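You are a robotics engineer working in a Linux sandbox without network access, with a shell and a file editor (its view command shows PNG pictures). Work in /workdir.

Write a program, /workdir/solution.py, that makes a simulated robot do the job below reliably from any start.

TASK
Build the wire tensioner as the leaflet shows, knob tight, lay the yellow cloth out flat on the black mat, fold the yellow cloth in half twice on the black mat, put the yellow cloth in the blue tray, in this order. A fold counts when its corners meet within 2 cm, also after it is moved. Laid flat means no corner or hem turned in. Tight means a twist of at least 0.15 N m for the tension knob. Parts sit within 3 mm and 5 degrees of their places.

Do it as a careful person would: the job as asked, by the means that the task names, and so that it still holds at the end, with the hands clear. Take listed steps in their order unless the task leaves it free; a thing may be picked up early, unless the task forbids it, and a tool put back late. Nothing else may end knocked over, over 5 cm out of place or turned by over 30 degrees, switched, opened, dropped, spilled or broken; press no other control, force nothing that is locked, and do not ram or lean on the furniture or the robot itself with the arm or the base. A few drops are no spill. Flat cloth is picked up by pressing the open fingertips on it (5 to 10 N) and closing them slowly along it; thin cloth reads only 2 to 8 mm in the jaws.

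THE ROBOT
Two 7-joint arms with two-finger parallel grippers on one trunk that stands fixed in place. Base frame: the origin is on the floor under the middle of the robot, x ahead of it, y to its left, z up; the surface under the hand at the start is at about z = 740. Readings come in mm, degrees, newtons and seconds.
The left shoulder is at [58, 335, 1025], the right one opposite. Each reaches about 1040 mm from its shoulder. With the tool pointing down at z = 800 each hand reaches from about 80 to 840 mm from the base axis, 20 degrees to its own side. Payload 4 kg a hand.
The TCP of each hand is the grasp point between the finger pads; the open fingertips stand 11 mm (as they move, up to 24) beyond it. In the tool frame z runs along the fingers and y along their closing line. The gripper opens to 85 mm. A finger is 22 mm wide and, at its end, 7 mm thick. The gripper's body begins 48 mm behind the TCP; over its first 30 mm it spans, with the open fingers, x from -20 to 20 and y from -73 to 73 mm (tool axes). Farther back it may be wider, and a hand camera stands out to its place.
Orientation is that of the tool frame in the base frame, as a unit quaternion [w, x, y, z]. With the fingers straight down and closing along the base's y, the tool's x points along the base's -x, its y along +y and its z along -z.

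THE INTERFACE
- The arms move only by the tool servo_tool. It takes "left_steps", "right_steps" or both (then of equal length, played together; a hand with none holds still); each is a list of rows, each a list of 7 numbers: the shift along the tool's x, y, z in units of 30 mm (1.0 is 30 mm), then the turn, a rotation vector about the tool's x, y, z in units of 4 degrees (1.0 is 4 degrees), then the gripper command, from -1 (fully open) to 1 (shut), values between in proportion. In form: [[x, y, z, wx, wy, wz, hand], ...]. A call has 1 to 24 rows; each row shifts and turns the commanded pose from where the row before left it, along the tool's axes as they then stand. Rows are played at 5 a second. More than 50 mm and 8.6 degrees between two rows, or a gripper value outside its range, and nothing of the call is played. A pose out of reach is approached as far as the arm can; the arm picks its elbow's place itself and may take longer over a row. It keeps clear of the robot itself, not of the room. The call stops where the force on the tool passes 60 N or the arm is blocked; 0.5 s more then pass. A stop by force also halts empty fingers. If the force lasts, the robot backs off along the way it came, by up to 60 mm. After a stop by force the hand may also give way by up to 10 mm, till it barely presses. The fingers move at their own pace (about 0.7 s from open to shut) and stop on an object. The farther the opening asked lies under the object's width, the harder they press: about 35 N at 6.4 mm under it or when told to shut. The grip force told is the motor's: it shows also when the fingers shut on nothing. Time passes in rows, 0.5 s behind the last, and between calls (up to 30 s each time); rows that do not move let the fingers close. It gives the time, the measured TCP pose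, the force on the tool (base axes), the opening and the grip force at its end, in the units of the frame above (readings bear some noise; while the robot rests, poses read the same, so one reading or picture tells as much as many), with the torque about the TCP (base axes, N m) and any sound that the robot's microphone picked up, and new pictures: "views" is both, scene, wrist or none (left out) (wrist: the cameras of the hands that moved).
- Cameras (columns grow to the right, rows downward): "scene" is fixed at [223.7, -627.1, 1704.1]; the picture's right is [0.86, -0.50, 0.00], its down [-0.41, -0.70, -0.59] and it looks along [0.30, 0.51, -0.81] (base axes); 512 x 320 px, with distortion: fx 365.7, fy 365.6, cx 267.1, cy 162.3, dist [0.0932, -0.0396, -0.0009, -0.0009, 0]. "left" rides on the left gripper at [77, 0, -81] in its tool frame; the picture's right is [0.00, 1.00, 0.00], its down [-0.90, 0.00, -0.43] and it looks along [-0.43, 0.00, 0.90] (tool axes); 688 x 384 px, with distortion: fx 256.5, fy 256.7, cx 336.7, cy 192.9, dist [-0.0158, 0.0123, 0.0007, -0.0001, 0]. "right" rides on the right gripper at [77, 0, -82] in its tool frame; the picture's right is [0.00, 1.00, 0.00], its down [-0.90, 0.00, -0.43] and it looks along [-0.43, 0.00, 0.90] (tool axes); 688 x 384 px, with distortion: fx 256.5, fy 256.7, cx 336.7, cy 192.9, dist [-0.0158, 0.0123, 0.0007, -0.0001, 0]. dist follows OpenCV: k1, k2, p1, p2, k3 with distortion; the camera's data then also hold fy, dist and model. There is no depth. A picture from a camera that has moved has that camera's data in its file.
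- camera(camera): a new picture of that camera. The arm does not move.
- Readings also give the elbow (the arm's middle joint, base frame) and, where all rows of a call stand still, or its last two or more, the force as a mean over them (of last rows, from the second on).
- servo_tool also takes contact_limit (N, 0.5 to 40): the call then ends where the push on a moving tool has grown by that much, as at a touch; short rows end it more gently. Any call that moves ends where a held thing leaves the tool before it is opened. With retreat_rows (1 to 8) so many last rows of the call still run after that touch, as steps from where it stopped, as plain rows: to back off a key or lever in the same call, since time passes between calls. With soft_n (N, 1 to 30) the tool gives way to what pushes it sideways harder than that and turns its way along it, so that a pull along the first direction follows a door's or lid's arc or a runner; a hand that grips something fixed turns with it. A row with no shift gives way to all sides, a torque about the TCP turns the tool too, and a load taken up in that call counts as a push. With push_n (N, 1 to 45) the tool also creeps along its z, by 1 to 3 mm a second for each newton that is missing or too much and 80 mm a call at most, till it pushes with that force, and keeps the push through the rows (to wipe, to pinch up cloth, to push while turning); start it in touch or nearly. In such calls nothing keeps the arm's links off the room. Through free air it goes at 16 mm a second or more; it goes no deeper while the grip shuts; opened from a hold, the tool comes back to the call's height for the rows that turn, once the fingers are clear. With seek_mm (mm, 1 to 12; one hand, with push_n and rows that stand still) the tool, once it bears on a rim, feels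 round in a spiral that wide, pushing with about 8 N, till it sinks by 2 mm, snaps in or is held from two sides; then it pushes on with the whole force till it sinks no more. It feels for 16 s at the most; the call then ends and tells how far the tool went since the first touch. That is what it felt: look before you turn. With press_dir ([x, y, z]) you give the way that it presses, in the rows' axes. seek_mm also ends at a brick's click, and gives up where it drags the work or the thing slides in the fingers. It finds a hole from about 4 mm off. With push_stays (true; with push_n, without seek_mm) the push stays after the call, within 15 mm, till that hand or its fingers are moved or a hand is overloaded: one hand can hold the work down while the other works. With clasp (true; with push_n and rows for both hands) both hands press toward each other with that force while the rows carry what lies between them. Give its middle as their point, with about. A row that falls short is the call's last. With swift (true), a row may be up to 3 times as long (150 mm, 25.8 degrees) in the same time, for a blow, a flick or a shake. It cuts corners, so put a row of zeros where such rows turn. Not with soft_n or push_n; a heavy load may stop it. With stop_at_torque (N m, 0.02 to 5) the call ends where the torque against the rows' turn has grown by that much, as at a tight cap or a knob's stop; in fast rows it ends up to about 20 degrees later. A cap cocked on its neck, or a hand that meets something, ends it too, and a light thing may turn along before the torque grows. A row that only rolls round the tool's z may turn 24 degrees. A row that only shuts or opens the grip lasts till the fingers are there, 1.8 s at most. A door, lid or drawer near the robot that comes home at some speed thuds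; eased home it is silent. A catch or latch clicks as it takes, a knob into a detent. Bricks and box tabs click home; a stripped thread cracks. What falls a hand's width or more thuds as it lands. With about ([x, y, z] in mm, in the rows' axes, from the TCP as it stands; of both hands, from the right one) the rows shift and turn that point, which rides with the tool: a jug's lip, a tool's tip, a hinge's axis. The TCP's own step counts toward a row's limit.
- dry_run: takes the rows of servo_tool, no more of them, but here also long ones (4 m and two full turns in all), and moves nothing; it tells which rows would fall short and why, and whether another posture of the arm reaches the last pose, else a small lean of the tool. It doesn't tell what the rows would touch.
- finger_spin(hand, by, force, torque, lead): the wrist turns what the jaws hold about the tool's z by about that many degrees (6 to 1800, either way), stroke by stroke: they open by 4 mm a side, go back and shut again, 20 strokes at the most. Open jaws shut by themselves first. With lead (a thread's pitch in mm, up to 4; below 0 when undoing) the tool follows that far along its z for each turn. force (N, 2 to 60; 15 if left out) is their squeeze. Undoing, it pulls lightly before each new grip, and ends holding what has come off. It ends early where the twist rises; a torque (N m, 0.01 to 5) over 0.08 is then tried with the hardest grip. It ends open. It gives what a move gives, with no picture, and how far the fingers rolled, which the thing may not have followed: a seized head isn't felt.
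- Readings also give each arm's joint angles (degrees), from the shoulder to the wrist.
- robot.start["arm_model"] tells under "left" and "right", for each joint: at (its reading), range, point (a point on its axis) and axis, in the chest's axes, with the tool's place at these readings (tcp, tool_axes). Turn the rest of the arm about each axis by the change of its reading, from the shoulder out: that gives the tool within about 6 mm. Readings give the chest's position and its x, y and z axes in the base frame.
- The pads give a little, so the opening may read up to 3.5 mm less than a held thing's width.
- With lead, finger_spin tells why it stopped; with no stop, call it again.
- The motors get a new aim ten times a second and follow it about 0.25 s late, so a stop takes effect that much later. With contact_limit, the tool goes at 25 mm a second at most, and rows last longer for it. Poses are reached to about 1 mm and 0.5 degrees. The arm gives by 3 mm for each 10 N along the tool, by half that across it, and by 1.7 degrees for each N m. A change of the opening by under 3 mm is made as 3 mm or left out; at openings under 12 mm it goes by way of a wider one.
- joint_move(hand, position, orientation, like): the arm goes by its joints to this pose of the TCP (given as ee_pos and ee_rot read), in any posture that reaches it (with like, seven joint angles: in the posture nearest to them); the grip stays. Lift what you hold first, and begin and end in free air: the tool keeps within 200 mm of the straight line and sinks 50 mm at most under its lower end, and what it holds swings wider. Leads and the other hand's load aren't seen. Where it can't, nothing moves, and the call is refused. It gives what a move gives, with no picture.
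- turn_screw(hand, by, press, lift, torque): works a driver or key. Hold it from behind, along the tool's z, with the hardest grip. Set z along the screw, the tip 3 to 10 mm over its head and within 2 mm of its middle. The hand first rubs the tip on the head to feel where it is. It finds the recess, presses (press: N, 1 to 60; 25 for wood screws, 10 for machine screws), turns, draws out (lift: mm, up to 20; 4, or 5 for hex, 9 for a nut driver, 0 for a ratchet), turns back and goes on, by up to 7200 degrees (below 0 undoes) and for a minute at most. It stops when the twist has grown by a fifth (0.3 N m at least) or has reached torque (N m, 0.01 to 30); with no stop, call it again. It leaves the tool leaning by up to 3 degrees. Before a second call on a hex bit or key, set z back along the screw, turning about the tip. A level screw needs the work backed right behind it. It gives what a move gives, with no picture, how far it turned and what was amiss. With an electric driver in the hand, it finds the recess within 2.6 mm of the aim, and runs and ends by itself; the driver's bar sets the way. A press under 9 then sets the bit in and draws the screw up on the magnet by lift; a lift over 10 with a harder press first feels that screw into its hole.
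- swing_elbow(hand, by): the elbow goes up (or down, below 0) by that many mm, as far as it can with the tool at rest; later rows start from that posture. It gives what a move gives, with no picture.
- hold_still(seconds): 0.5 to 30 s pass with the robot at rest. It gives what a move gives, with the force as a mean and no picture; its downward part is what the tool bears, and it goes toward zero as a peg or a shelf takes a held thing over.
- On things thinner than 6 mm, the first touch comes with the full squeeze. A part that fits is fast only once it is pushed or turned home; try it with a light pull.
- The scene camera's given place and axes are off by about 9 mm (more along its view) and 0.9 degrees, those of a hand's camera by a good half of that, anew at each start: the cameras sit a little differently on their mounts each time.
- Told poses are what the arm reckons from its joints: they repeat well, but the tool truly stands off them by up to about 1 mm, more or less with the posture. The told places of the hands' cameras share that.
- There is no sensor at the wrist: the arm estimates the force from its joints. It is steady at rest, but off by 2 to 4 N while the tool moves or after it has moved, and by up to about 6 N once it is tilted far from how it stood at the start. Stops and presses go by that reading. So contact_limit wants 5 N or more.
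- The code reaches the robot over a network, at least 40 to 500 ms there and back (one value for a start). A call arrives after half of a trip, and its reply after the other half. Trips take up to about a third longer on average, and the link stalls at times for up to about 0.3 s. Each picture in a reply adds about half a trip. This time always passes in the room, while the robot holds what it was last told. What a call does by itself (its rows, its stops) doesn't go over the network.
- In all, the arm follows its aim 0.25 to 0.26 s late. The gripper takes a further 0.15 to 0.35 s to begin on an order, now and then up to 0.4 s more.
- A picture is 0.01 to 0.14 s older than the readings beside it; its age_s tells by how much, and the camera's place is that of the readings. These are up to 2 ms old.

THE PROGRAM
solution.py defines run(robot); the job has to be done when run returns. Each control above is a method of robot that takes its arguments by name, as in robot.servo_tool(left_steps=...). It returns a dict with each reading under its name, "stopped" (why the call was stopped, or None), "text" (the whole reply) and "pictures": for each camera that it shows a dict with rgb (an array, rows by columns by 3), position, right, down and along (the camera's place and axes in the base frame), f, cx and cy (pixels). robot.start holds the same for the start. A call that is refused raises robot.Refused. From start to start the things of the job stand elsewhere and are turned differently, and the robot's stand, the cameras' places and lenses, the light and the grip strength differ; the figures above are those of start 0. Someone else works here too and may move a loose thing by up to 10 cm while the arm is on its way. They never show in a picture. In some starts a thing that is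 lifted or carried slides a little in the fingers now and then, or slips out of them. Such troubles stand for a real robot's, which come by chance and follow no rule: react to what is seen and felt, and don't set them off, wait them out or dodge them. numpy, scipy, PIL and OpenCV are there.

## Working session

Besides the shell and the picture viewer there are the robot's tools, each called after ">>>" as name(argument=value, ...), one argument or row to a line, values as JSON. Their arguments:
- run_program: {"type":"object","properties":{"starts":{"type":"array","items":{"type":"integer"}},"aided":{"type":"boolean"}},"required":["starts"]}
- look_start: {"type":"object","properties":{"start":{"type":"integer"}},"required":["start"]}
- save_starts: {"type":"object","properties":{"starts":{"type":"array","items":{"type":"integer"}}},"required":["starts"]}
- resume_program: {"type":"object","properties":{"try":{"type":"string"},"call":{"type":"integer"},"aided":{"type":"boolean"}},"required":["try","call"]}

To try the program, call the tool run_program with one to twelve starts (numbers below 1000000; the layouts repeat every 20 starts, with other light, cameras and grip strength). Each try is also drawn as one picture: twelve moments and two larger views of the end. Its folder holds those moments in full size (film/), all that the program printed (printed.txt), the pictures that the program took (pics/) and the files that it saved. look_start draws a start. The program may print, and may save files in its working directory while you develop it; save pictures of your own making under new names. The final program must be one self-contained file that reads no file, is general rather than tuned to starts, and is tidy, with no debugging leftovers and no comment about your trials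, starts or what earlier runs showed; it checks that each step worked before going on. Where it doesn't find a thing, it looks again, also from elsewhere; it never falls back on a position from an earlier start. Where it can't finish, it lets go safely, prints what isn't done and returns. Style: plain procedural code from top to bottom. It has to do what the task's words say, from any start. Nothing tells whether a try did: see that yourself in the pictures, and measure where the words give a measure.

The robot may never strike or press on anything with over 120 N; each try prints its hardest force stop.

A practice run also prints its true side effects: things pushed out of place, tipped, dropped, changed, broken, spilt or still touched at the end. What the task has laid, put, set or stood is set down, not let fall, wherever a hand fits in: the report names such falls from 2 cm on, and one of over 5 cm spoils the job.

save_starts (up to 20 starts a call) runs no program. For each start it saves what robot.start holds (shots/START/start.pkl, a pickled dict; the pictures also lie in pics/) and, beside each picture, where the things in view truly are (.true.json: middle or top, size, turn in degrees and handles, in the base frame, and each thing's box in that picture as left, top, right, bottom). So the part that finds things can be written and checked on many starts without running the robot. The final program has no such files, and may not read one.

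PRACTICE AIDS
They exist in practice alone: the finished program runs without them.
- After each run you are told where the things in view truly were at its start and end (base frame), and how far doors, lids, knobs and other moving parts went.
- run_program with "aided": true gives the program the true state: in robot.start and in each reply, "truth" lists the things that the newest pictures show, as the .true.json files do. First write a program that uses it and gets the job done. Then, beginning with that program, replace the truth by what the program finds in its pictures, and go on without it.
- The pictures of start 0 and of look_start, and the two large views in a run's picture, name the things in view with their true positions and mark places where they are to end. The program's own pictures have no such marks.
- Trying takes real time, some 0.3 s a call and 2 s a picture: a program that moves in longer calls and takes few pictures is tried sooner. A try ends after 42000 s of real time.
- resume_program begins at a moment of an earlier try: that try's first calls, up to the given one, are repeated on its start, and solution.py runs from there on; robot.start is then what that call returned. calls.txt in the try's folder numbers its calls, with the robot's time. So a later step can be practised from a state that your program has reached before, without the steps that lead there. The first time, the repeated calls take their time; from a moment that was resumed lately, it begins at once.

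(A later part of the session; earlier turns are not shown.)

View /workdir/tmp/m.png

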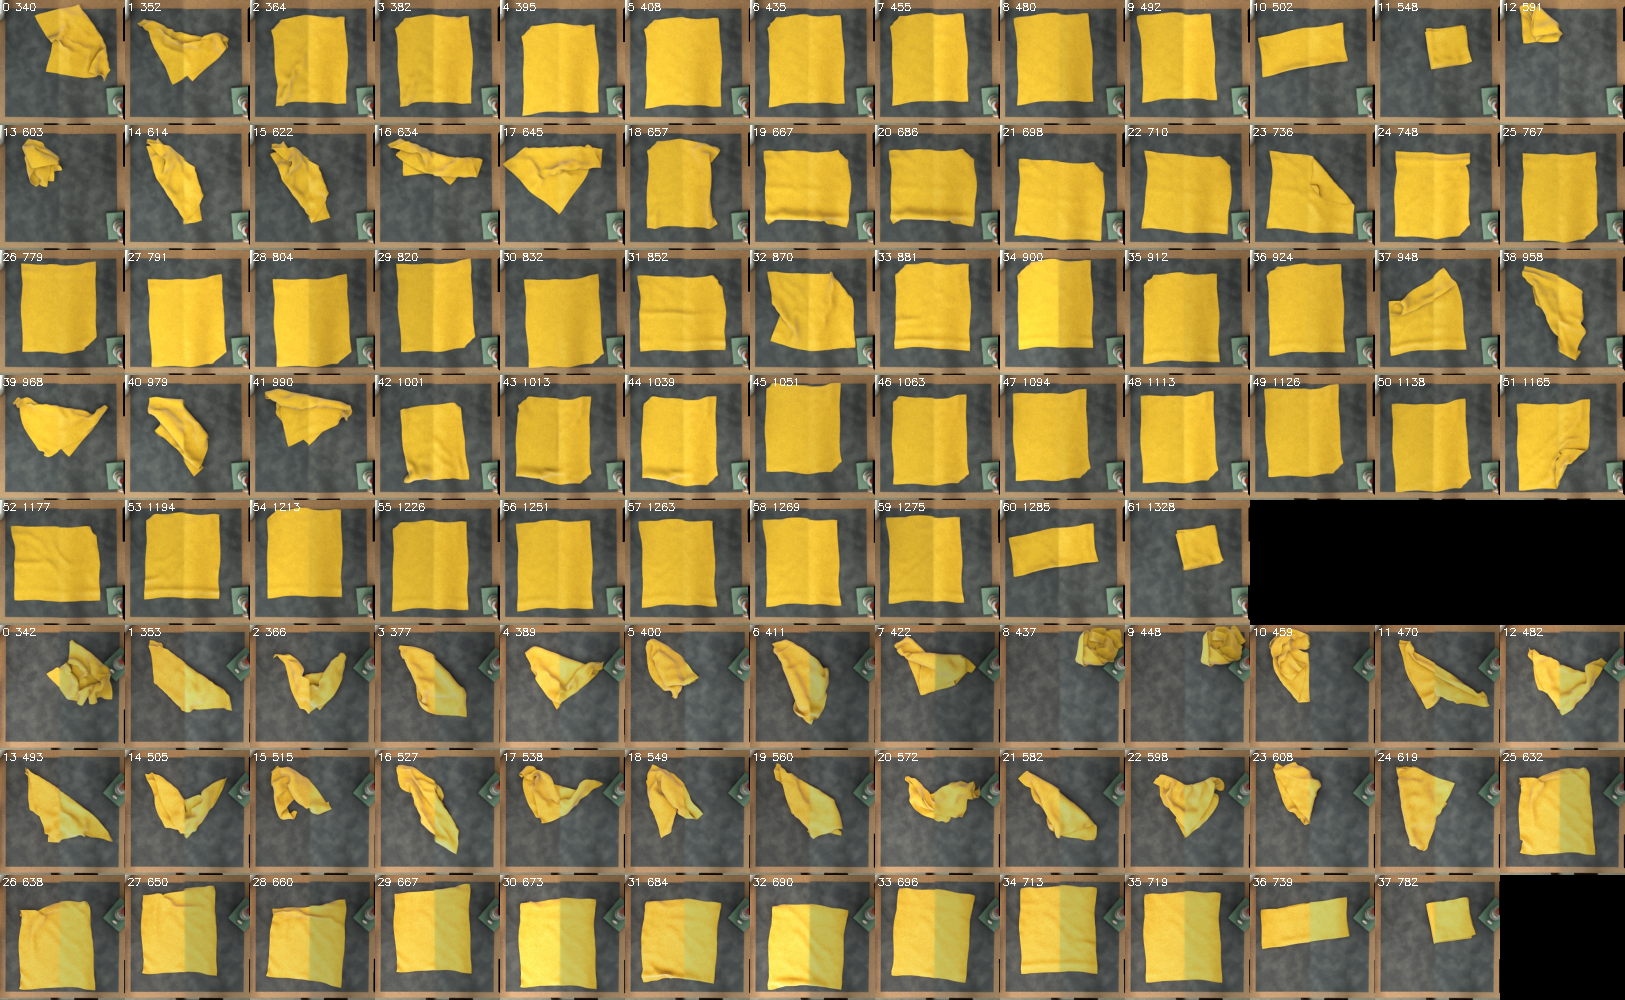

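```bash
cd /workdir/dev; ls; wc -l p?_*.py; cat p6*.py
```

```text
at.py
bb.py
bs.sh
c1.py
c10.py
c11.py
c12.py
c13.py
c14.py
c15.py
c16.py
c17.py
c18.py
c19.py
c2.py
c20.py
c21.py
c22.py
c23.py
c24.py
c25.py
c26.py
c27.py
c28.py
c29.py
c3.py
c30.py
c31.py
c32.py
c33.py
c34.py
c35.py
c36.py
c37.py
c38.py
c39.py
c4.py
c40.py
c41.py
c42.py
c43.py
c44.py
c45.py
c46.py
c47.py
c48.py
c49.py
c5.py
c50.py
c51.py
c51b.py
c52.py
c53.py
c6.py
c7.py
c8.py
c9.py
cal1.py
cal2.py
cb.py
cl.py
cm.py
cr.py
cu.py
cv.py
cw.py
cz.py
dbg.py
e1.py
e10.py
e2.py
e3.py
e4.py
e5.py
e6.py
e7.py
e8.py
e9.py
ear.py
ed.py
endpics.py
ep.py
er.py
et.py
f1.py
f2.py
f2pics.py
first.py
fp.py
full.py
fv.py
go.sh
grip.py
ho.py
ih.py
last.sh
layouts.pkl
lg.sh
lib0.py
lq.sh
m9.py
m9b.py
mk.sh
mont.py
mv.py
oc.py
off.py
old
os1.py
out113.py
outl.pkl
p1_core.py
p2_survey.py
p3_parts.py
p4_tensioner.py
p5_cloth.py
p6_handling.py
p7_fold.py
p8_job.py
pk.py
pv.py
rep.py
room.py
rs.py
sh.py
shd.py
sl.py
sm.py
sp.py
st.py
state.py
state_packets.py
stg.py
stg2.py
stk.py
strip.py
t1.py
t2.py
t3.py
t4.py
t5.py
t6.py
t7.py
t8.py
t_cloth.py
t_foot.py
t_parts.py
t_tips.py
t_tub.py
tb.py
tl.sh
tp1.py
tp2.py
tp3.py
tq.py
tr.py
trays.py
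tv.py
v.py
vw.py
vw2.py
wb.pkl
wb.py
zc.py
zk.py
zs.py
   393 p1_core.py
   165 p2_survey.py
   214 p3_parts.py
   530 p4_tensioner.py
   160 p5_cloth.py
   611 p6_handling.py
   456 p7_fold.py
    82 p8_job.py
  2611 total


# ---------------------------------------------------------------- handling the cloth

PINCH_GAP, PINCH_INSET, PINCH_FORCE = 48.0, 12, 9.0
HANDS_APART = 145
DEEPEST_EAR = 38
ROUNDS = 200
BOXES = {"tray": ((220, 240), 25), "tub": ((150, 170), 40)}


def pinch_from(place, direction, share=1.0, gap=PINCH_GAP):
    """A pinch with one fingertip at this place and the other a gap away; share is how much of the way the first one sweeps."""
    return {"at": place + gap / 2 * unit(direction), "line": bearing(direction), "gap": gap, "share": share}


def pinch_along_hem(stretch, inward):
    """A pinch that gathers the corner at the start of a stretch of outline along its hem."""
    along = unit(stretch[PINCH_INSET + 48] - stretch[PINCH_INSET])
    return pinch_from(stretch[PINCH_INSET] + 9 * unit(inward - along * (inward @ along)), along)


def pinch_across_tip(outline, index, gap=PINCH_GAP):
    """A pinch that takes a point of the outline from both sides."""
    before, after = outline.take([index - 35, index + 35], 0, mode="wrap")
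    across = unit(after - before)
    inward = heading(bearing(across) + 90)
    middle = (before + after) / 2
    middle = middle + max(20 - (middle - outline[index]) @ inward, 0) * inward
    return pinch_from(middle - gap / 2 * across, across, 0.5, gap)


def pinches_at(outline, index, past=0):
    """The ways to pinch a tip of the outline: along the hem after it or before it, so far past it, or across it if it is narrow."""
    if distance(*outline.take([index - 60, index + 60], 0, mode="wrap")) < 62:
        return [dict(pinch_across_tip(outline, index), beyond=22)] * 2
    hems = [outline.take(index + sense * np.arange(past, past + 70), 0, mode="wrap") for sense in (1, -1)]
    return [dict(pinch_along_hem(hem, heading(bearing(hem[60] - hem[0]) + turn)), beyond=PINCH_INSET + PINCH_GAP + 1.3 * past)
            for hem, turn in zip(hems, (90, -90))]


def tall_things():
    return [([world["foot"]["middle"]], 8), ([eyelet_place()], 0), (world["leaflet"], -35)]


def room_at(xy, yaw, gap):
    """The least distance from a hand that works on the mat here to the things that stand round it."""
    return room_for_hand(xy, yaw, gap, [(plate_points(), 2), (world["rims"], 8)], tall_things())


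def fit_hand(hand, pinch, turn, goal):
    """The pinch with a yaw at which this hand can make it and then bring it, turned by so much, to the goal; or None."""
    options = []
    for yaw in np.arange(-540, 540, 180) + (pinch["line"] + 90) % 180:
        strain = max(abs(yaw - middle_yaw(hand, pinch["at"])), abs(yaw + turn - middle_yaw(hand, goal)))
        room = room_at(pinch["at"], yaw, pinch["gap"])
        if strain < 163 and room > 4 and reaches(hand, tip_pose(hand, pinch["at"], 0, yaw, level=pinch["gap"] > 0)):
            room = min(room, *(room_at(goal + (x, 0), yaw + turn, pinch["gap"]) for x in (-40, 0, 40)))
            options.append((strain + 4 * max(25 - room, 0), yaw))
    return dict(pinch, yaw=min(options)[1]) if options else None


def sweep_jaws(pinches, opening, force):
    """Shut or open the jaws slowly with the fingertips pressed on the cloth, each finger going its share of the way."""
    steps = {}
    for hand, pinch in pinches.items():
        shares = np.concatenate([np.zeros(3), np.linspace(0, 1, 12), [1]])
        gaps = (pinch["gap"] + 6) * shares if opening else pinch["gap"] * (1 - shares)
        drift = (pinch["share"] - 0.5) * np.sign(heading(pinch["line"]) @ heading(pinch["yaw"] + 90))
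        steps[hand + "_steps"] = [[0.0, float(drift * (before - gap) / 30), 0.0, 0.0, 0.0, 0.0, grip_for(gap)]
                                  for before, gap in zip(gaps, gaps[1:])]
        arm[hand]["grip"] = grip_for(gaps[-1])
    if note(bot.servo_tool(**steps, push_n=force))["stopped"]:
        set_jaws({hand: pinch["gap"] * opening for hand, pinch in pinches.items()}, 5)


def fingertips(hand):
    """The place over which the hand's shut fingertips stand."""
    return (arm[hand]["pose"][:3] + tip_reach(0) * axes_of(arm[hand]["pose"])[:, 2])[:2]


def gripping(hands):
    return all(0.6 < arm[hand]["gap"] < 30 for hand in hands)


def hover(pinches, height):
    """Bring the hands over their pinches, from a fresh posture if they fall short. Returns whether they are there."""
    for hand, pinch in pinches.items():
        arm[hand]["grip"] = grip_for(pinch["gap"])
    poses = {hand: tip_pose(hand, pinch["at"], height, pinch["yaw"], level=True) for hand, pinch in pinches.items()}
    if cross_over(poses, over_stud(), step=48):
        return True
    for hand in pinches:
        log("hover again", hand, arm[hand]["joints"], arm[hand]["pose"], poses[hand])
        park(hand, afresh=True)
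    return cross_over(poses, over_stud(), step=48)


def pinch_up(pinches, above=28):
    """Press the open fingertips on the cloth and shut them along it. Returns whether every hand has hold of it."""
    if not hover(pinches, above):
        log("hover missed", [(arm[h]["pose"], pinches[h]) for h in pinches])
        return False
    follow({hand: [tip_pose(hand, pinch["at"], 1, pinch["yaw"], level=True)] for hand, pinch in pinches.items()}, 5, contact_limit=8)
    sweep_jaws(pinches, False, PINCH_FORCE)
    log("pinched", [(h, arm[h]["gap"], arm[h]["pose"].round()) for h in pinches])
    return gripping(pinches)


def finger_pose(xy, height, gap, yaw, lean, toward):
    """The pose with the inner edge of the fingertip that lies toward this side this high over a place."""
    pose = pose_at(xy, world["mat_z"] + height, yaw, lean)
    axes = axes_of(pose)
    pose[:3] -= tip_reach(gap) * axes[:, 2] + gap / 2 * axes[:, 1] * np.sign(axes[:2, 1] @ toward)
    return pose


def work_jaws(hand, pose_for, gaps, **options):
    """Take the jaws from the first of these openings through the others, the hand moving as the poses that go with them do."""
    arm[hand]["grip"] = grip_for(gaps[-1])
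    rows = [row_between(pose_for(before), pose_for(gap), grip_for(gap)) for before, gap in zip(gaps, gaps[1:])]
    if note(bot.servo_tool(**{hand + "_steps": rows}, **options))["stopped"]:
        set_jaws({hand: gaps[-1]})


def take_folded_edge(hand, spot, inward, yaw, first, layers):
    """Set one fingertip on a spot of the cloth and sweep the folded edge up against it with the other. Returns whether it is held.

    The hand leans just so much that the one finger bears the load while the other skims the mat."""
    def pose_for(gap, height=0.0):
        return finger_pose(spot, height, gap, yaw, lean_toward(inward, min(np.degrees(0.9 * layers / (gap + 7)), 10)), inward)

    arm[hand]["grip"] = grip_for(first)
    if not travel(hand, pose_for(first, 40), over_stud(), step=48):
        return False
    lower(hand, pose_for(first, 2), 5, 8)
    work_jaws(hand, pose_for, [first] * 3 + list(np.linspace(first, 0, 15)) + [0], push_n=8)
    log("edge", arm[hand]["gap"]); shoot(hand, "edge")
    return gripping([hand])


def carry(stations, step, holders=None):
    """Take the held cloth through these stations, each a pose for every hand.

    Returns whether the hands, or the holders among them, have come to the last one and still hold it."""
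    hands = list(stations[0])
    for attempt in range(5):
        stopped = follow({hand: [poses[hand] for poses in stations] for hand in hands}, step) or ""
        for hand in hands:
            if "left the tool" in stopped and hand + " hand" in stopped:
                set_jaws({hand: 33})
        misses = [max(miss(hand, poses[hand]) for hand in hands) for poses in stations]
        if misses[-1] < 10 or not gripping(holders or hands):
            break
        log("short", [(stations[-1][h].round(), arm[h]["pose"].round(), arm[h]["joints"].round()) for h in hands], DBG["reply"]["text"].split("time_s")[0][:200])
        stations = stations[min(np.argmin(misses) + attempt % 2, len(stations) - 1):]
    return gripping(holders or hands) and misses[-1] < 25


def let_go():
    """Set down on the mat whatever the hands still hold, and open them."""
    holders = [hand for hand in HANDS if gripping([hand])]
    if len(holders) == 1 and arm[holders[0]]["pose"][2] > world["mat_z"] + 50:
        hand = holders[0]
        other = HANDS[hand == "left"]
        park(other)
        drape(hand, arm[hand]["pose"][3], arm[hand]["pose"][2] - world["mat_z"])
    elif holders:
        follow({hand: [tip_pose(hand, arm[hand]["pose"], 8, arm[hand]["pose"][3])] for hand in holders}, 20, contact_limit=8)
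    set_jaws({hand: 60 for hand in HANDS})


# ---------------------------------------------------------------- laying the cloth out flat

def drape_line(hand):
    """Where this hand ends when it drapes the cloth across the mat, and the direction in which it goes."""
    middle = world["mat"]["middle"]
    end = np.array([min(middle[0] + 150, 730), middle[1] + 10 + 130 * SIDE[hand]])
    return end, heading(np.degrees(np.arccos((end[0] - middle[0] + 175) / 415)) * SIDE[hand])


def drape(hand, yaw, length):
    """Let the cloth hang from one hand and trail it out over the mat, so that its lowest corner ends up showing."""
    end, way = drape_line(hand)
    run = min(length + 110, 500)
    here = arm[hand]["pose"]
    lifted = [tip_pose(hand, here, 150, here[3]), tip_pose(hand, (here[:2] + end - run * way) / 2, length, (here[3] + yaw) / 2)]
    lifted = [pose for pose in lifted if pose[2] > here[2]]
    stations = [(run, length), (run - 45, length - 25), (45, 45), (0, 6)]
    trailing = [tip_pose(hand, end - back * way, height, yaw) for back, height in stations]
    if not carry([{hand: pose} for pose in lifted + trailing], 35) and gripping([hand]):
        lower(hand, tip_pose(hand, world["mat"]["middle"], 60, arm[hand]["pose"][3]), 20, 12)
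    world["last held"] = [fingertips(hand)]
    set_jaws({hand: 50})


def heap_in(picture, centre, half):
    """The outline of the heap of cloth in this picture, or None."""
    outline = cloth_in([picture], centre, half, 20)
    return outline if outline is not None and area_of(outline) > 6000 else None


def box_in(picture, name, centre, half):
    """The rim of the blue tray or of the white tub in this picture, or None."""
    sides, height = BOXES[name]
    rgb, valid, origin = top_view(picture, centre, half, world["table"] + height, 2.0)
    red, _, blue = np.moveaxis(np.log(blur(rgb, 0.8) + 4), -1, 0)
    wooden = valid & (red - blue > arm[picture["hand"]]["cast"] + 0.23)
    if not wooden.any():
        return None
    red, blue = red - np.median(red[wooden]), blue - np.median(blue[wooden])
    pale, bluish = valid & (blue > 0.47) & (red > -0.12), valid & (blue - red > 0.78)
    labels, count = ndimage.label(closed(opened(bluish, 1), 5) if name == "tray" else closed(pale, 2))
    for label in range(1, count + 1):
        box = rectangle_of(labels == label, origin, 2.0)
        if np.abs(np.sort(box["sides"]) - sides).max() < 25:
            return box
    return None


def note_rim(box):
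    """Add a box's rim to the things that the fingers keep off."""
    if box is not None:
        corners = cv2.boxPoints((tuple(box["middle"]), tuple(box["sides"]), box["yaw"]))
        world["rims"] = np.vstack([world["rims"], *np.linspace(corners, np.roll(corners, 1, 0), 60)])


def find_heap():
    """Look over the table for the cloth. Returns the hand on its side, and its outline."""
    for hand, y in (("left", 340), ("left", 120), ("left", 540), ("right", -150), ("right", -400)):
        xy = np.array([min(world["mat"]["middle"][0], 540), world["mat"]["middle"][1] + y])
        arm[hand]["grip"] = -1.0
        park(HANDS[hand == "left"])
        travel(hand, viewing_pose(xy, world["table"] + 440, 90 * SIDE[hand], 10), over_stud(), step=48, within=15)
        picture = shoot(hand)
        heap = heap_in(picture, xy + (80, 0), 400)
        note_rim(box_in(picture, "tray", xy, 400))
        if heap is not None:
            note_rim(box_in(picture, "tub", heap.mean(0), 220))
            return hand, heap
    raise Trouble("the yellow cloth was not found")


def corner_pinch(hand, heap, inset):
    """Look from straight above at the heap's near corner on the mat's side. Returns a pinch there, clear of all rims, or None."""
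    outward = heading(-135 * SIDE[hand])
    corner = heap[np.argmax(heap @ outward)]
    for _ in range(4):
        yaw = wrist_yaws(hand, corner, bearing(heap.mean(0) - corner) + 90 * SIDE[hand], 360.0) or [180 * SIDE[hand]]
        travel(hand, viewing_pose(corner, world["table"] + 270, yaw[0], 15), over_stud(), step=48, within=15)
        heap = heap_in(shoot(hand), corner, 300)
        if heap is None:
            return None
        before, corner = corner, heap[np.argmax(heap @ outward - 0.2 * np.linalg.norm(heap - corner, axis=1))]
        if distance(corner, before) < 20:
            inward = unit(heap.mean(0) - corner)
            pinch = max((pinch_from(corner + on * inward, inward) for on in range(inset, inset + 140, 4)),
                        key=lambda p: min(room_for_hand(p["at"], p["line"] + 90, p["gap"] + 16, [(world["rims"], 0)], []), 4))
            log("inset", inset, round(distance(pinch["at"], corner) - 24))
            return dict(pinch, yaw=yaw[0] + wrap(pinch["line"] + 90 - yaw[0], 180))
    return None


def fetch_cloth():
    """Pinch the heap by a corner and tow it out over the mat, so that the hems beside that corner come to lie straight."""
    for attempt in range(8):
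        hand, heap = find_heap()
        pinch = corner_pinch(hand, heap, 20 + 7 * attempt)
        if pinch is None:
            continue
        if pinch_up({hand: pinch}, 60):
< truncated lines 448-513 >
... in HANDS}, 25)
    return False


def draw_taut(height, longest, force=5):
    """Draw the hands apart, at most this far, till the cloth pulls. Returns half the distance at which it is just taut."""
    middle, half, turn, yaws = held_pair()
    if 2 * half < longest:
        follow({hand: [pose] for hand, pose in pair_poses(middle, longest / 2, turn, height, yaws).items()}, 4, contact_limit=force)
    log("taut", round(half), round(held_pair()[1]), round(longest / 2), [(arm[h]["force"][1], arm[h]["gap"]) for h in HANDS])
    return max(held_pair()[1] - 8, half)


def spread(job):
    """Lift the cloth by two pinches, touch it down on a shallow slope and trail it out over the mat.

    Returns whether it was held by the ends of a diagonal."""
    pinches, depth, ridges, forward = job["pinches"], job["depth"], job["ridges"], np.array([job["way"], 0.0])
    limit = 175 if job["way"] > 0 else world["mat"]["middle"][0] + 222
    start = job["middle"] - min(job["way"] * (job["middle"][0] - limit), depth / 2 + 110) * forward
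    hanging = depth - PINCH_GAP - 7 if ridges else min(depth + 31, LONG_SIDE - 9)
    taut = np.clip((LONG_SIDE + SHORT_SIDE - depth - 14 - distance(*(pinch["at"] for pinch in pinches.values()))) / 2, 0, 20)
    if not (pinch_up(pinches) and lift_pair(start, 0, hanging + 16, taut if ridges else 0)):
        let_go()
        return False
    _, half, _, yaws = held_pair()
    if ridges:
        yaws = {hand: yaw + wrap(90 - yaw, 180) for hand, yaw in yaws.items()}
    else:
        beyond = sum(pinch["beyond"] for pinch in pinches.values())
        half = draw_taut(hanging + 16, np.hypot(LONG_SIDE, SHORT_SIDE) - beyond - 30)
        if job.get("tug"):
            draw_taut(hanging + 16, 2 * half + 66, 14)
        depth = 240 if 2 * half + beyond > 385 else LONG_SIDE if 2 * half + beyond < 318 else SHORT_SIDE
        hanging = depth - 9
        log("span", round(2 * half + beyond), job["depth"], depth)
    end = job["middle"] + (hanging - depth / 2) * forward
    while half > 80 and min(room_at(end - back * forward + (0, SIDE[hand] * half), yaws[hand], PINCH_GAP)
                            for hand in HANDS for back in (0, 50)) < 6:
        half -= 10

    def poses(stations):
        return [pair_poses(end - back * forward, half, 0, height, yaws, height < 50, lean_toward(forward, lean))
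                for back, height, lean in stations]

    run = distance(start, end)
    trailing = poses([(run, hanging + 16, 0), (0.9 * hanging + 0.1 * run, hanging - 14, 0), (55, 45, 0), (0, 28, 0)])
    landing = poses([(0, 24, 25), (4, 7, 25), (7, 5, 12), (7, 4, 0)] if ridges else [(-4, 3, 0)])
    if not (carry(trailing, 25) and carry(landing, 8)):
        let_go()
        return False
    sweep_jaws(pinches, True, 3)
    world["last held"] = [end + (depth - hanging) * forward + (0, SIDE[hand] * half) for hand in HANDS]
    return depth < SHORT_SIDE


def press_and_draw(spots, shifts, force=6):
    """Press each hand's shut fingers on a spot of the cloth and draw it along the mat."""
    poses, moves = {}, {hand: np.pad(shifts[hand], (0, 4)) for hand in HANDS}
    for hand in HANDS:
        press = fit_hand(hand, {"at": spots[hand], "line": bearing(shifts[hand]), "gap": 0}, 0, spots[hand] + shifts[hand])
        if press is None:
            log("no draw", hand, spots[hand])
            return
        ends = [tip_pose(hand, spots[hand] + share * shifts[hand], 1, press["yaw"]) - share * moves[hand] for share in (0, 1)]
        poses[hand], arm[hand]["grip"] = max(ends, key=lambda pose: np.hypot(*pose[4:])), 1.0
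    if cross_over({hand: pose + (0, 0, 27, 0, 0, 0) for hand, pose in poses.items()}, over_stud(), step=48):
        follow({hand: [pose] for hand, pose in poses.items()}, 5, contact_limit=8)
        follow({hand: [arm[hand]["pose"]] * 3 + [arm[hand]["pose"] + moves[hand]] for hand in HANDS}, 4, push_n=force)
        log("drawn", [arm[h]["force"] for h in HANDS], [arm[h]["joints"][[3, 5]] for h in HANDS])
    else: log("hover missed in draw", poses)


def pull_hem(outline, far):
    """Press the shut fingers on both corners of the far or the near hem and draw the slack out of the cloth."""
    corners = corners_of(outline)
    ends = corners[[2, 1]] if far else corners[[3, 0]]
    across = unit(ends[0] - ends[1])
    outward = heading(bearing(across) + (-90 if far else 90))
    lacking = np.maximum(lacking_of(outline) - 4, 0)
    room = world["mat"]["sides"][0] / 2 - ((ends - world["mat"]["middle"]) @ outward).max()
    overhang = max(8 - within_rectangle(corners[[3, 0]] if far else corners[[2, 1]], world["mat"]).min(), 0)
    pull = np.clip(min(lacking[::2].max() + 25, 60) + overhang, 8, max(room - 10, 8)) * outward
    widen = min(lacking[1 if far else 3] / 2 + 2, 15) * across
    spots = {hand: end - 11 * outward - 14 * SIDE[hand] * across for hand, end in zip(HANDS, ends)}
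    press_and_draw(spots, {hand: pull + SIDE[hand] * widen for hand in HANDS})


def from_last_hold(tip):
    return min((distance(tip["at"], place) for place in world["last held"]), default=LONG_SIDE)


def hem_spread(outline, tips, stalls):
    """The spread by the stretch of outline that looks most like a whole hem, or None.

    After rounds without gain it takes, in turn, a hem across from and a hem beside the one held last, and then tugs them too."""
    jobs = []
    wide_open, tug = share_of(outline) > 0.7, stalls in (3, 4, 5)
    for first, last in product(tips, tips):
        stretch = stretch_of(outline, first, last)
        chord = distance(first["at"], last["at"])
        if not (170 < chord < LONG_SIDE + 15 and len(stretch) < min(1.6 * chord, LONG_SIDE + 40)):
            continue
        inward = inward_of(stretch)
        length = min((LONG_SIDE, SHORT_SIDE), key=lambda side: abs(side - len(stretch) + 3))
        bulge = -((stretch - stretch[0]) @ inward).min()
        held = sum(from_last_hold(tip) < 75 for tip in (first, last))
        score = np.sqrt(first["score"] * last["score"]) / (1 + ((length - len(stretch)) / 50) ** 2 + (bulge / 25) ** 2)
        score *= 0.2 ** abs(held - (stalls + 1) % 2) if stalls else 0.65 ** held
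        square = all(65 < tip["angle"] < 115 and tip["blunt"] < 10 for tip in (first, last))
        ridges = bool(wide_open and square and chord > length - 45 and not tug)
        pinches = [pinches_at(outline, tip["index"], 0 if ridges else int(np.clip(1.5 * (tip["blunt"] - 5), 0, 45)))[way]
                   for tip, way in ((first, ridges), (last, not ridges))]
        job = plan_spread(pinches, inward, LONG_SIDE + SHORT_SIDE - length, ridges)
        if job:
            jobs.append(dict(job, score=score * (1 - abs(job["turn"]) / 1000), tug=tug))
    return max(jobs, key=lambda job: job["score"], default=None)


def diagonal_spread(outline):
    """The spread by the two ends of the cloth if it lies stretched out from corner to corner, or None."""
    apart = np.linalg.norm(outline[::3, None] - outline[None, ::3], axis=-1)
    ends = 3 * np.array(np.unravel_index(apart.argmax(), apart.shape))
    if apart.max() < (345 if len(world["last held"]) == 1 else 365):
        return None
    across = heading(bearing(outline[ends[0]] - outline[ends[1]]) + 90)
    pairs = list(zip(pinches_at(outline, ends[0]), pinches_at(outline, ends[1])))
    jobs = (plan_spread(pair, sense * np.sign(across[0]) * across, 240) for sense in (-1, 1) for pair in pairs)
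    return next(filter(None, jobs), None)


def drape_by_tip(outline, tips, skip):
    """Drape the cloth from a tip that is corner-like and far from its last hold, passing over so many of the best.

    Returns whether a hand could get at one."""
    tips = sorted(tips, key=lambda tip: -tip["score"] * from_last_hold(tip) ** 6)
    for tip, hand in product(tips[skip:] + tips, HANDS):
        end, way = drape_line(hand)
        turn = wrap(bearing(-way) - bearing(tip["inward"]))
        for pinch in filter(None, (fit_hand(hand, pinch, turn, end) for pinch in pinches_at(outline, tip["index"]))):
            park(HANDS[hand == "left"])
            if pinch_up({hand: pinch}):
                drape(hand, pinch["yaw"] + turn, 440)
            else:
                let_go()
            return True
    return False


def shows_ear(outline):
    """Whether the outline is nearly whole, but for the tip of a corner."""
    corners = corners_of(outline)
    missing = [corner_end(outline, corners[k], outward_at(corners, k))[1] for k in range(4)]
    return lacking_of(outline).max() < 75 and any(6.5 < depth < DEEPEST_EAR for depth in missing)


def ears_of(outline, least):
    """Look at each corner from just outside it. Returns those that are turned in: hand, place, outward direction, depth."""
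    corners, ears = corners_of(outline), []
    for pair in ((2, 1), (3, 0)):
        for hand in HANDS:
            arm[hand]["grip"] = -1.0
        cross_over({hand: viewing_pose(corners[k] + 40 * outward_at(corners, k), world["table"] + 260, 90 * SIDE[hand], 20)
                    for hand, k in zip(HANDS, pair)}, over_stud(), step=48, within=15)
        for hand, k in zip(HANDS, pair):
            seen, outward = cloth_in([shoot(hand)], corners[k], 110), outward_at(corners, k)
            end, missing = corner_end(outline if seen is None else seen, corners[k], outward)
            tear("corner", k, end, outward, missing)
            if least < missing < DEEPEST_EAR:
                ears.append((hand, end - max(12 - missing, 0) * outward, outward, max(missing, 12)))
    return ears


def tucked_hem(outline):
    """A corner that is square though a strip of one hem is turned in beside it, in a list like that of the ears.

    It shortens the side that ends there, and the other hem draws in toward it."""
    corners, lacking = corners_of(outline), lacking_of(outline)
    if not (share_of(outline) > 0.955 and 10 < lacking.max() < 30):
        return []
    short, ends = np.argmax(lacking), []
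    for corner, other, beside in (corners.take(short + np.array(order), 0, mode="wrap") for order in ((0, 1, -1), (1, 0, 2))):
        along, outward = unit(beside - corner), unit(corner - other)
        run, out = np.linalg.solve(np.column_stack([along, outward]), (outline - corner).T)
        hand = HANDS[int(corner[1] < corners[:, 1].mean())]
        ends.append((out[(40 < run) & (run < 90)].max(), (hand, corner + 14 * along, outward, 17)))
    return [max(ends, key=lambda end: end[0])[1]]


def nip_ear(hand, spot, yaw, height, rise):
    """Shut the jaws just clear of the cloth, on a tip that stands up from it, and rise toward the end. Returns their opening."""
    arm[hand]["grip"], low = grip_for(56), tip_pose(hand, spot, height, yaw, level=True)
    go(hand, tip_pose(hand, spot, 40, yaw, level=True))
    go(hand, low, step=8, within=0.8)
    snap(hand, "down")
    work_jaws(hand, lambda gap: low + (0, 0, rise * max(1 - gap / 18, 0), 0, 0, 0), [*np.linspace(56, 0, 13), 0, 0])
    log("nip", arm[hand]["gap"]); snap(hand, "nipped")
    return arm[hand]["gap"]


def bend_back(hand, hinge, outward, depth, underneath):
    """Straighten a corner's tip that stays turned in, by bending it as far the other way. Returns whether the hand got at it.

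    A tip that lies underneath is first brought to the top by turning the whole corner over."""
    pinch = fit_hand(hand, {"at": hinge, "line": bearing(outward), "gap": 56}, 0, hinge - 165 * outward)
    park(HANDS[hand == "left"])
    if pinch is None or not hover({hand: pinch}, 40):
        log("no room for ear")
        return False
    yaw = pinch["yaw"]
    name_ear(hinge, outward)

    def along(*stations):
        carry([{hand: tip_pose(hand, hinge - back * outward, height, yaw, height < 10, lean_toward(outward, lean))}
               for back, height, lean in stations], 10)

    def let_fall(toward):
        work_jaws(hand, lambda gap: finger_pose(hinge, 0, gap, yaw, arm[hand]["pose"][4:], -toward), [0, 15, 30, 45, 45])
        go(hand, at_height(hand, arm[hand]["pose"][2] + 35), step=10)
        snap(hand, "risen")

    if not underneath and 0.6 < nip_ear(hand, hinge, yaw, 3.5, 0) < 2.1:
        along((10, 25, 0), (45, 42, 0), (85, 20, 0), (92, 6, 0))
        along((80, 28, 0), (45, 42, -10), (16, 28, -25))
    if underneath and take_folded_edge(hand, hinge - (depth + 10) * outward, -outward, yaw, depth + 24, 1):
        along((depth + 25, 30, 0), (depth + 70, 42, 0), (depth + 128, 8, 0))
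        let_fall(-outward)
        if 0.6 < nip_ear(hand, hinge - (2 * depth + 137) * outward, yaw, 5.5, 3.5) < 2.8:
            along((135, 38, 0), (70, 50, 0), (8, 20, 0), (0, 4, 0))
    let_fall(outward)
    return True


def lay_flat():
    """Work the cloth open on the mat till it lies flat. Returns its outline.

    Draped from a corner it shows the opposite one; spread by both it is a triangle; spread by a hem it opens."""
    best_share, stalls, drapes, bends, triangle, pulls = 0.0, 0, 0, 0, False, []
    while world["rounds"] < ROUNDS:
        world["rounds"] += 1
        outline = look_at_mat()
        tlog("VIEW")
        if outline is None or np.mean(within_rectangle(outline, world["mat"]) > -25) < 0.5:
            fetch_cloth()
            continue
        share = share_of(outline)
        if share > 0.8: log("true", *flatness())
        ears = ears_of(outline, 9.5 if pulls else 6.5) if share > 0.87 and (lies_flat(outline) or shows_ear(outline)) else []
        if stalls and not pulls and not ears:
            ears = tucked_hem(outline)
            log("tucked", ears)
        if ears and bends < 6 and not (bends % 2 and pulls and share < 0.985):
            reached = [bend_back(*ear, bends % 2) for ear in ears]
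            bends, pulls = bends + 1 if any(reached) else 6, pulls or [False, True]
            continue
        if not ears and lies_flat(outline, 9 + min(stalls, 3)) and on_mat(outline):
            return outline
        if share > 0.8 and pulls and (ears or corners_show(outline, 9)):
            log("pull", pulls)
            pull_hem(outline, pulls.pop())
            continue
        stalls = 0 if share > best_share + 0.02 else stalls + 1
        best_share = max(best_share, share)
        hem = hem_spread(outline, all_tips_of(outline), stalls)
        diagonal = None if triangle or share > 0.6 else diagonal_spread(outline)
        least = 0.03 if triangle or share > 0.6 else 0.6 if diagonal else 0.4
        job = hem if hem and hem["score"] > least else diagonal
        log("choice", round(share, 2), stalls, hem and round(hem["score"], 2), bool(diagonal), job and (job is hem, round(job["turn"]), job["way"], job["depth"], job["ridges"]))
        if job and stalls < (6 if share > 0.8 else 3):
            triangle, bends, pulls = spread(job), 0, [job["way"] < 0, job["way"] > 0]
            continue
        if not drape_by_tip(outline, tips_of(outline), drapes % 4 // 3):
            fetch_cloth()
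        best_share, stalls, drapes, triangle, pulls = 0.0, 0, drapes + 1, False, []
    raise Trouble("the cloth does not lie flat")
```

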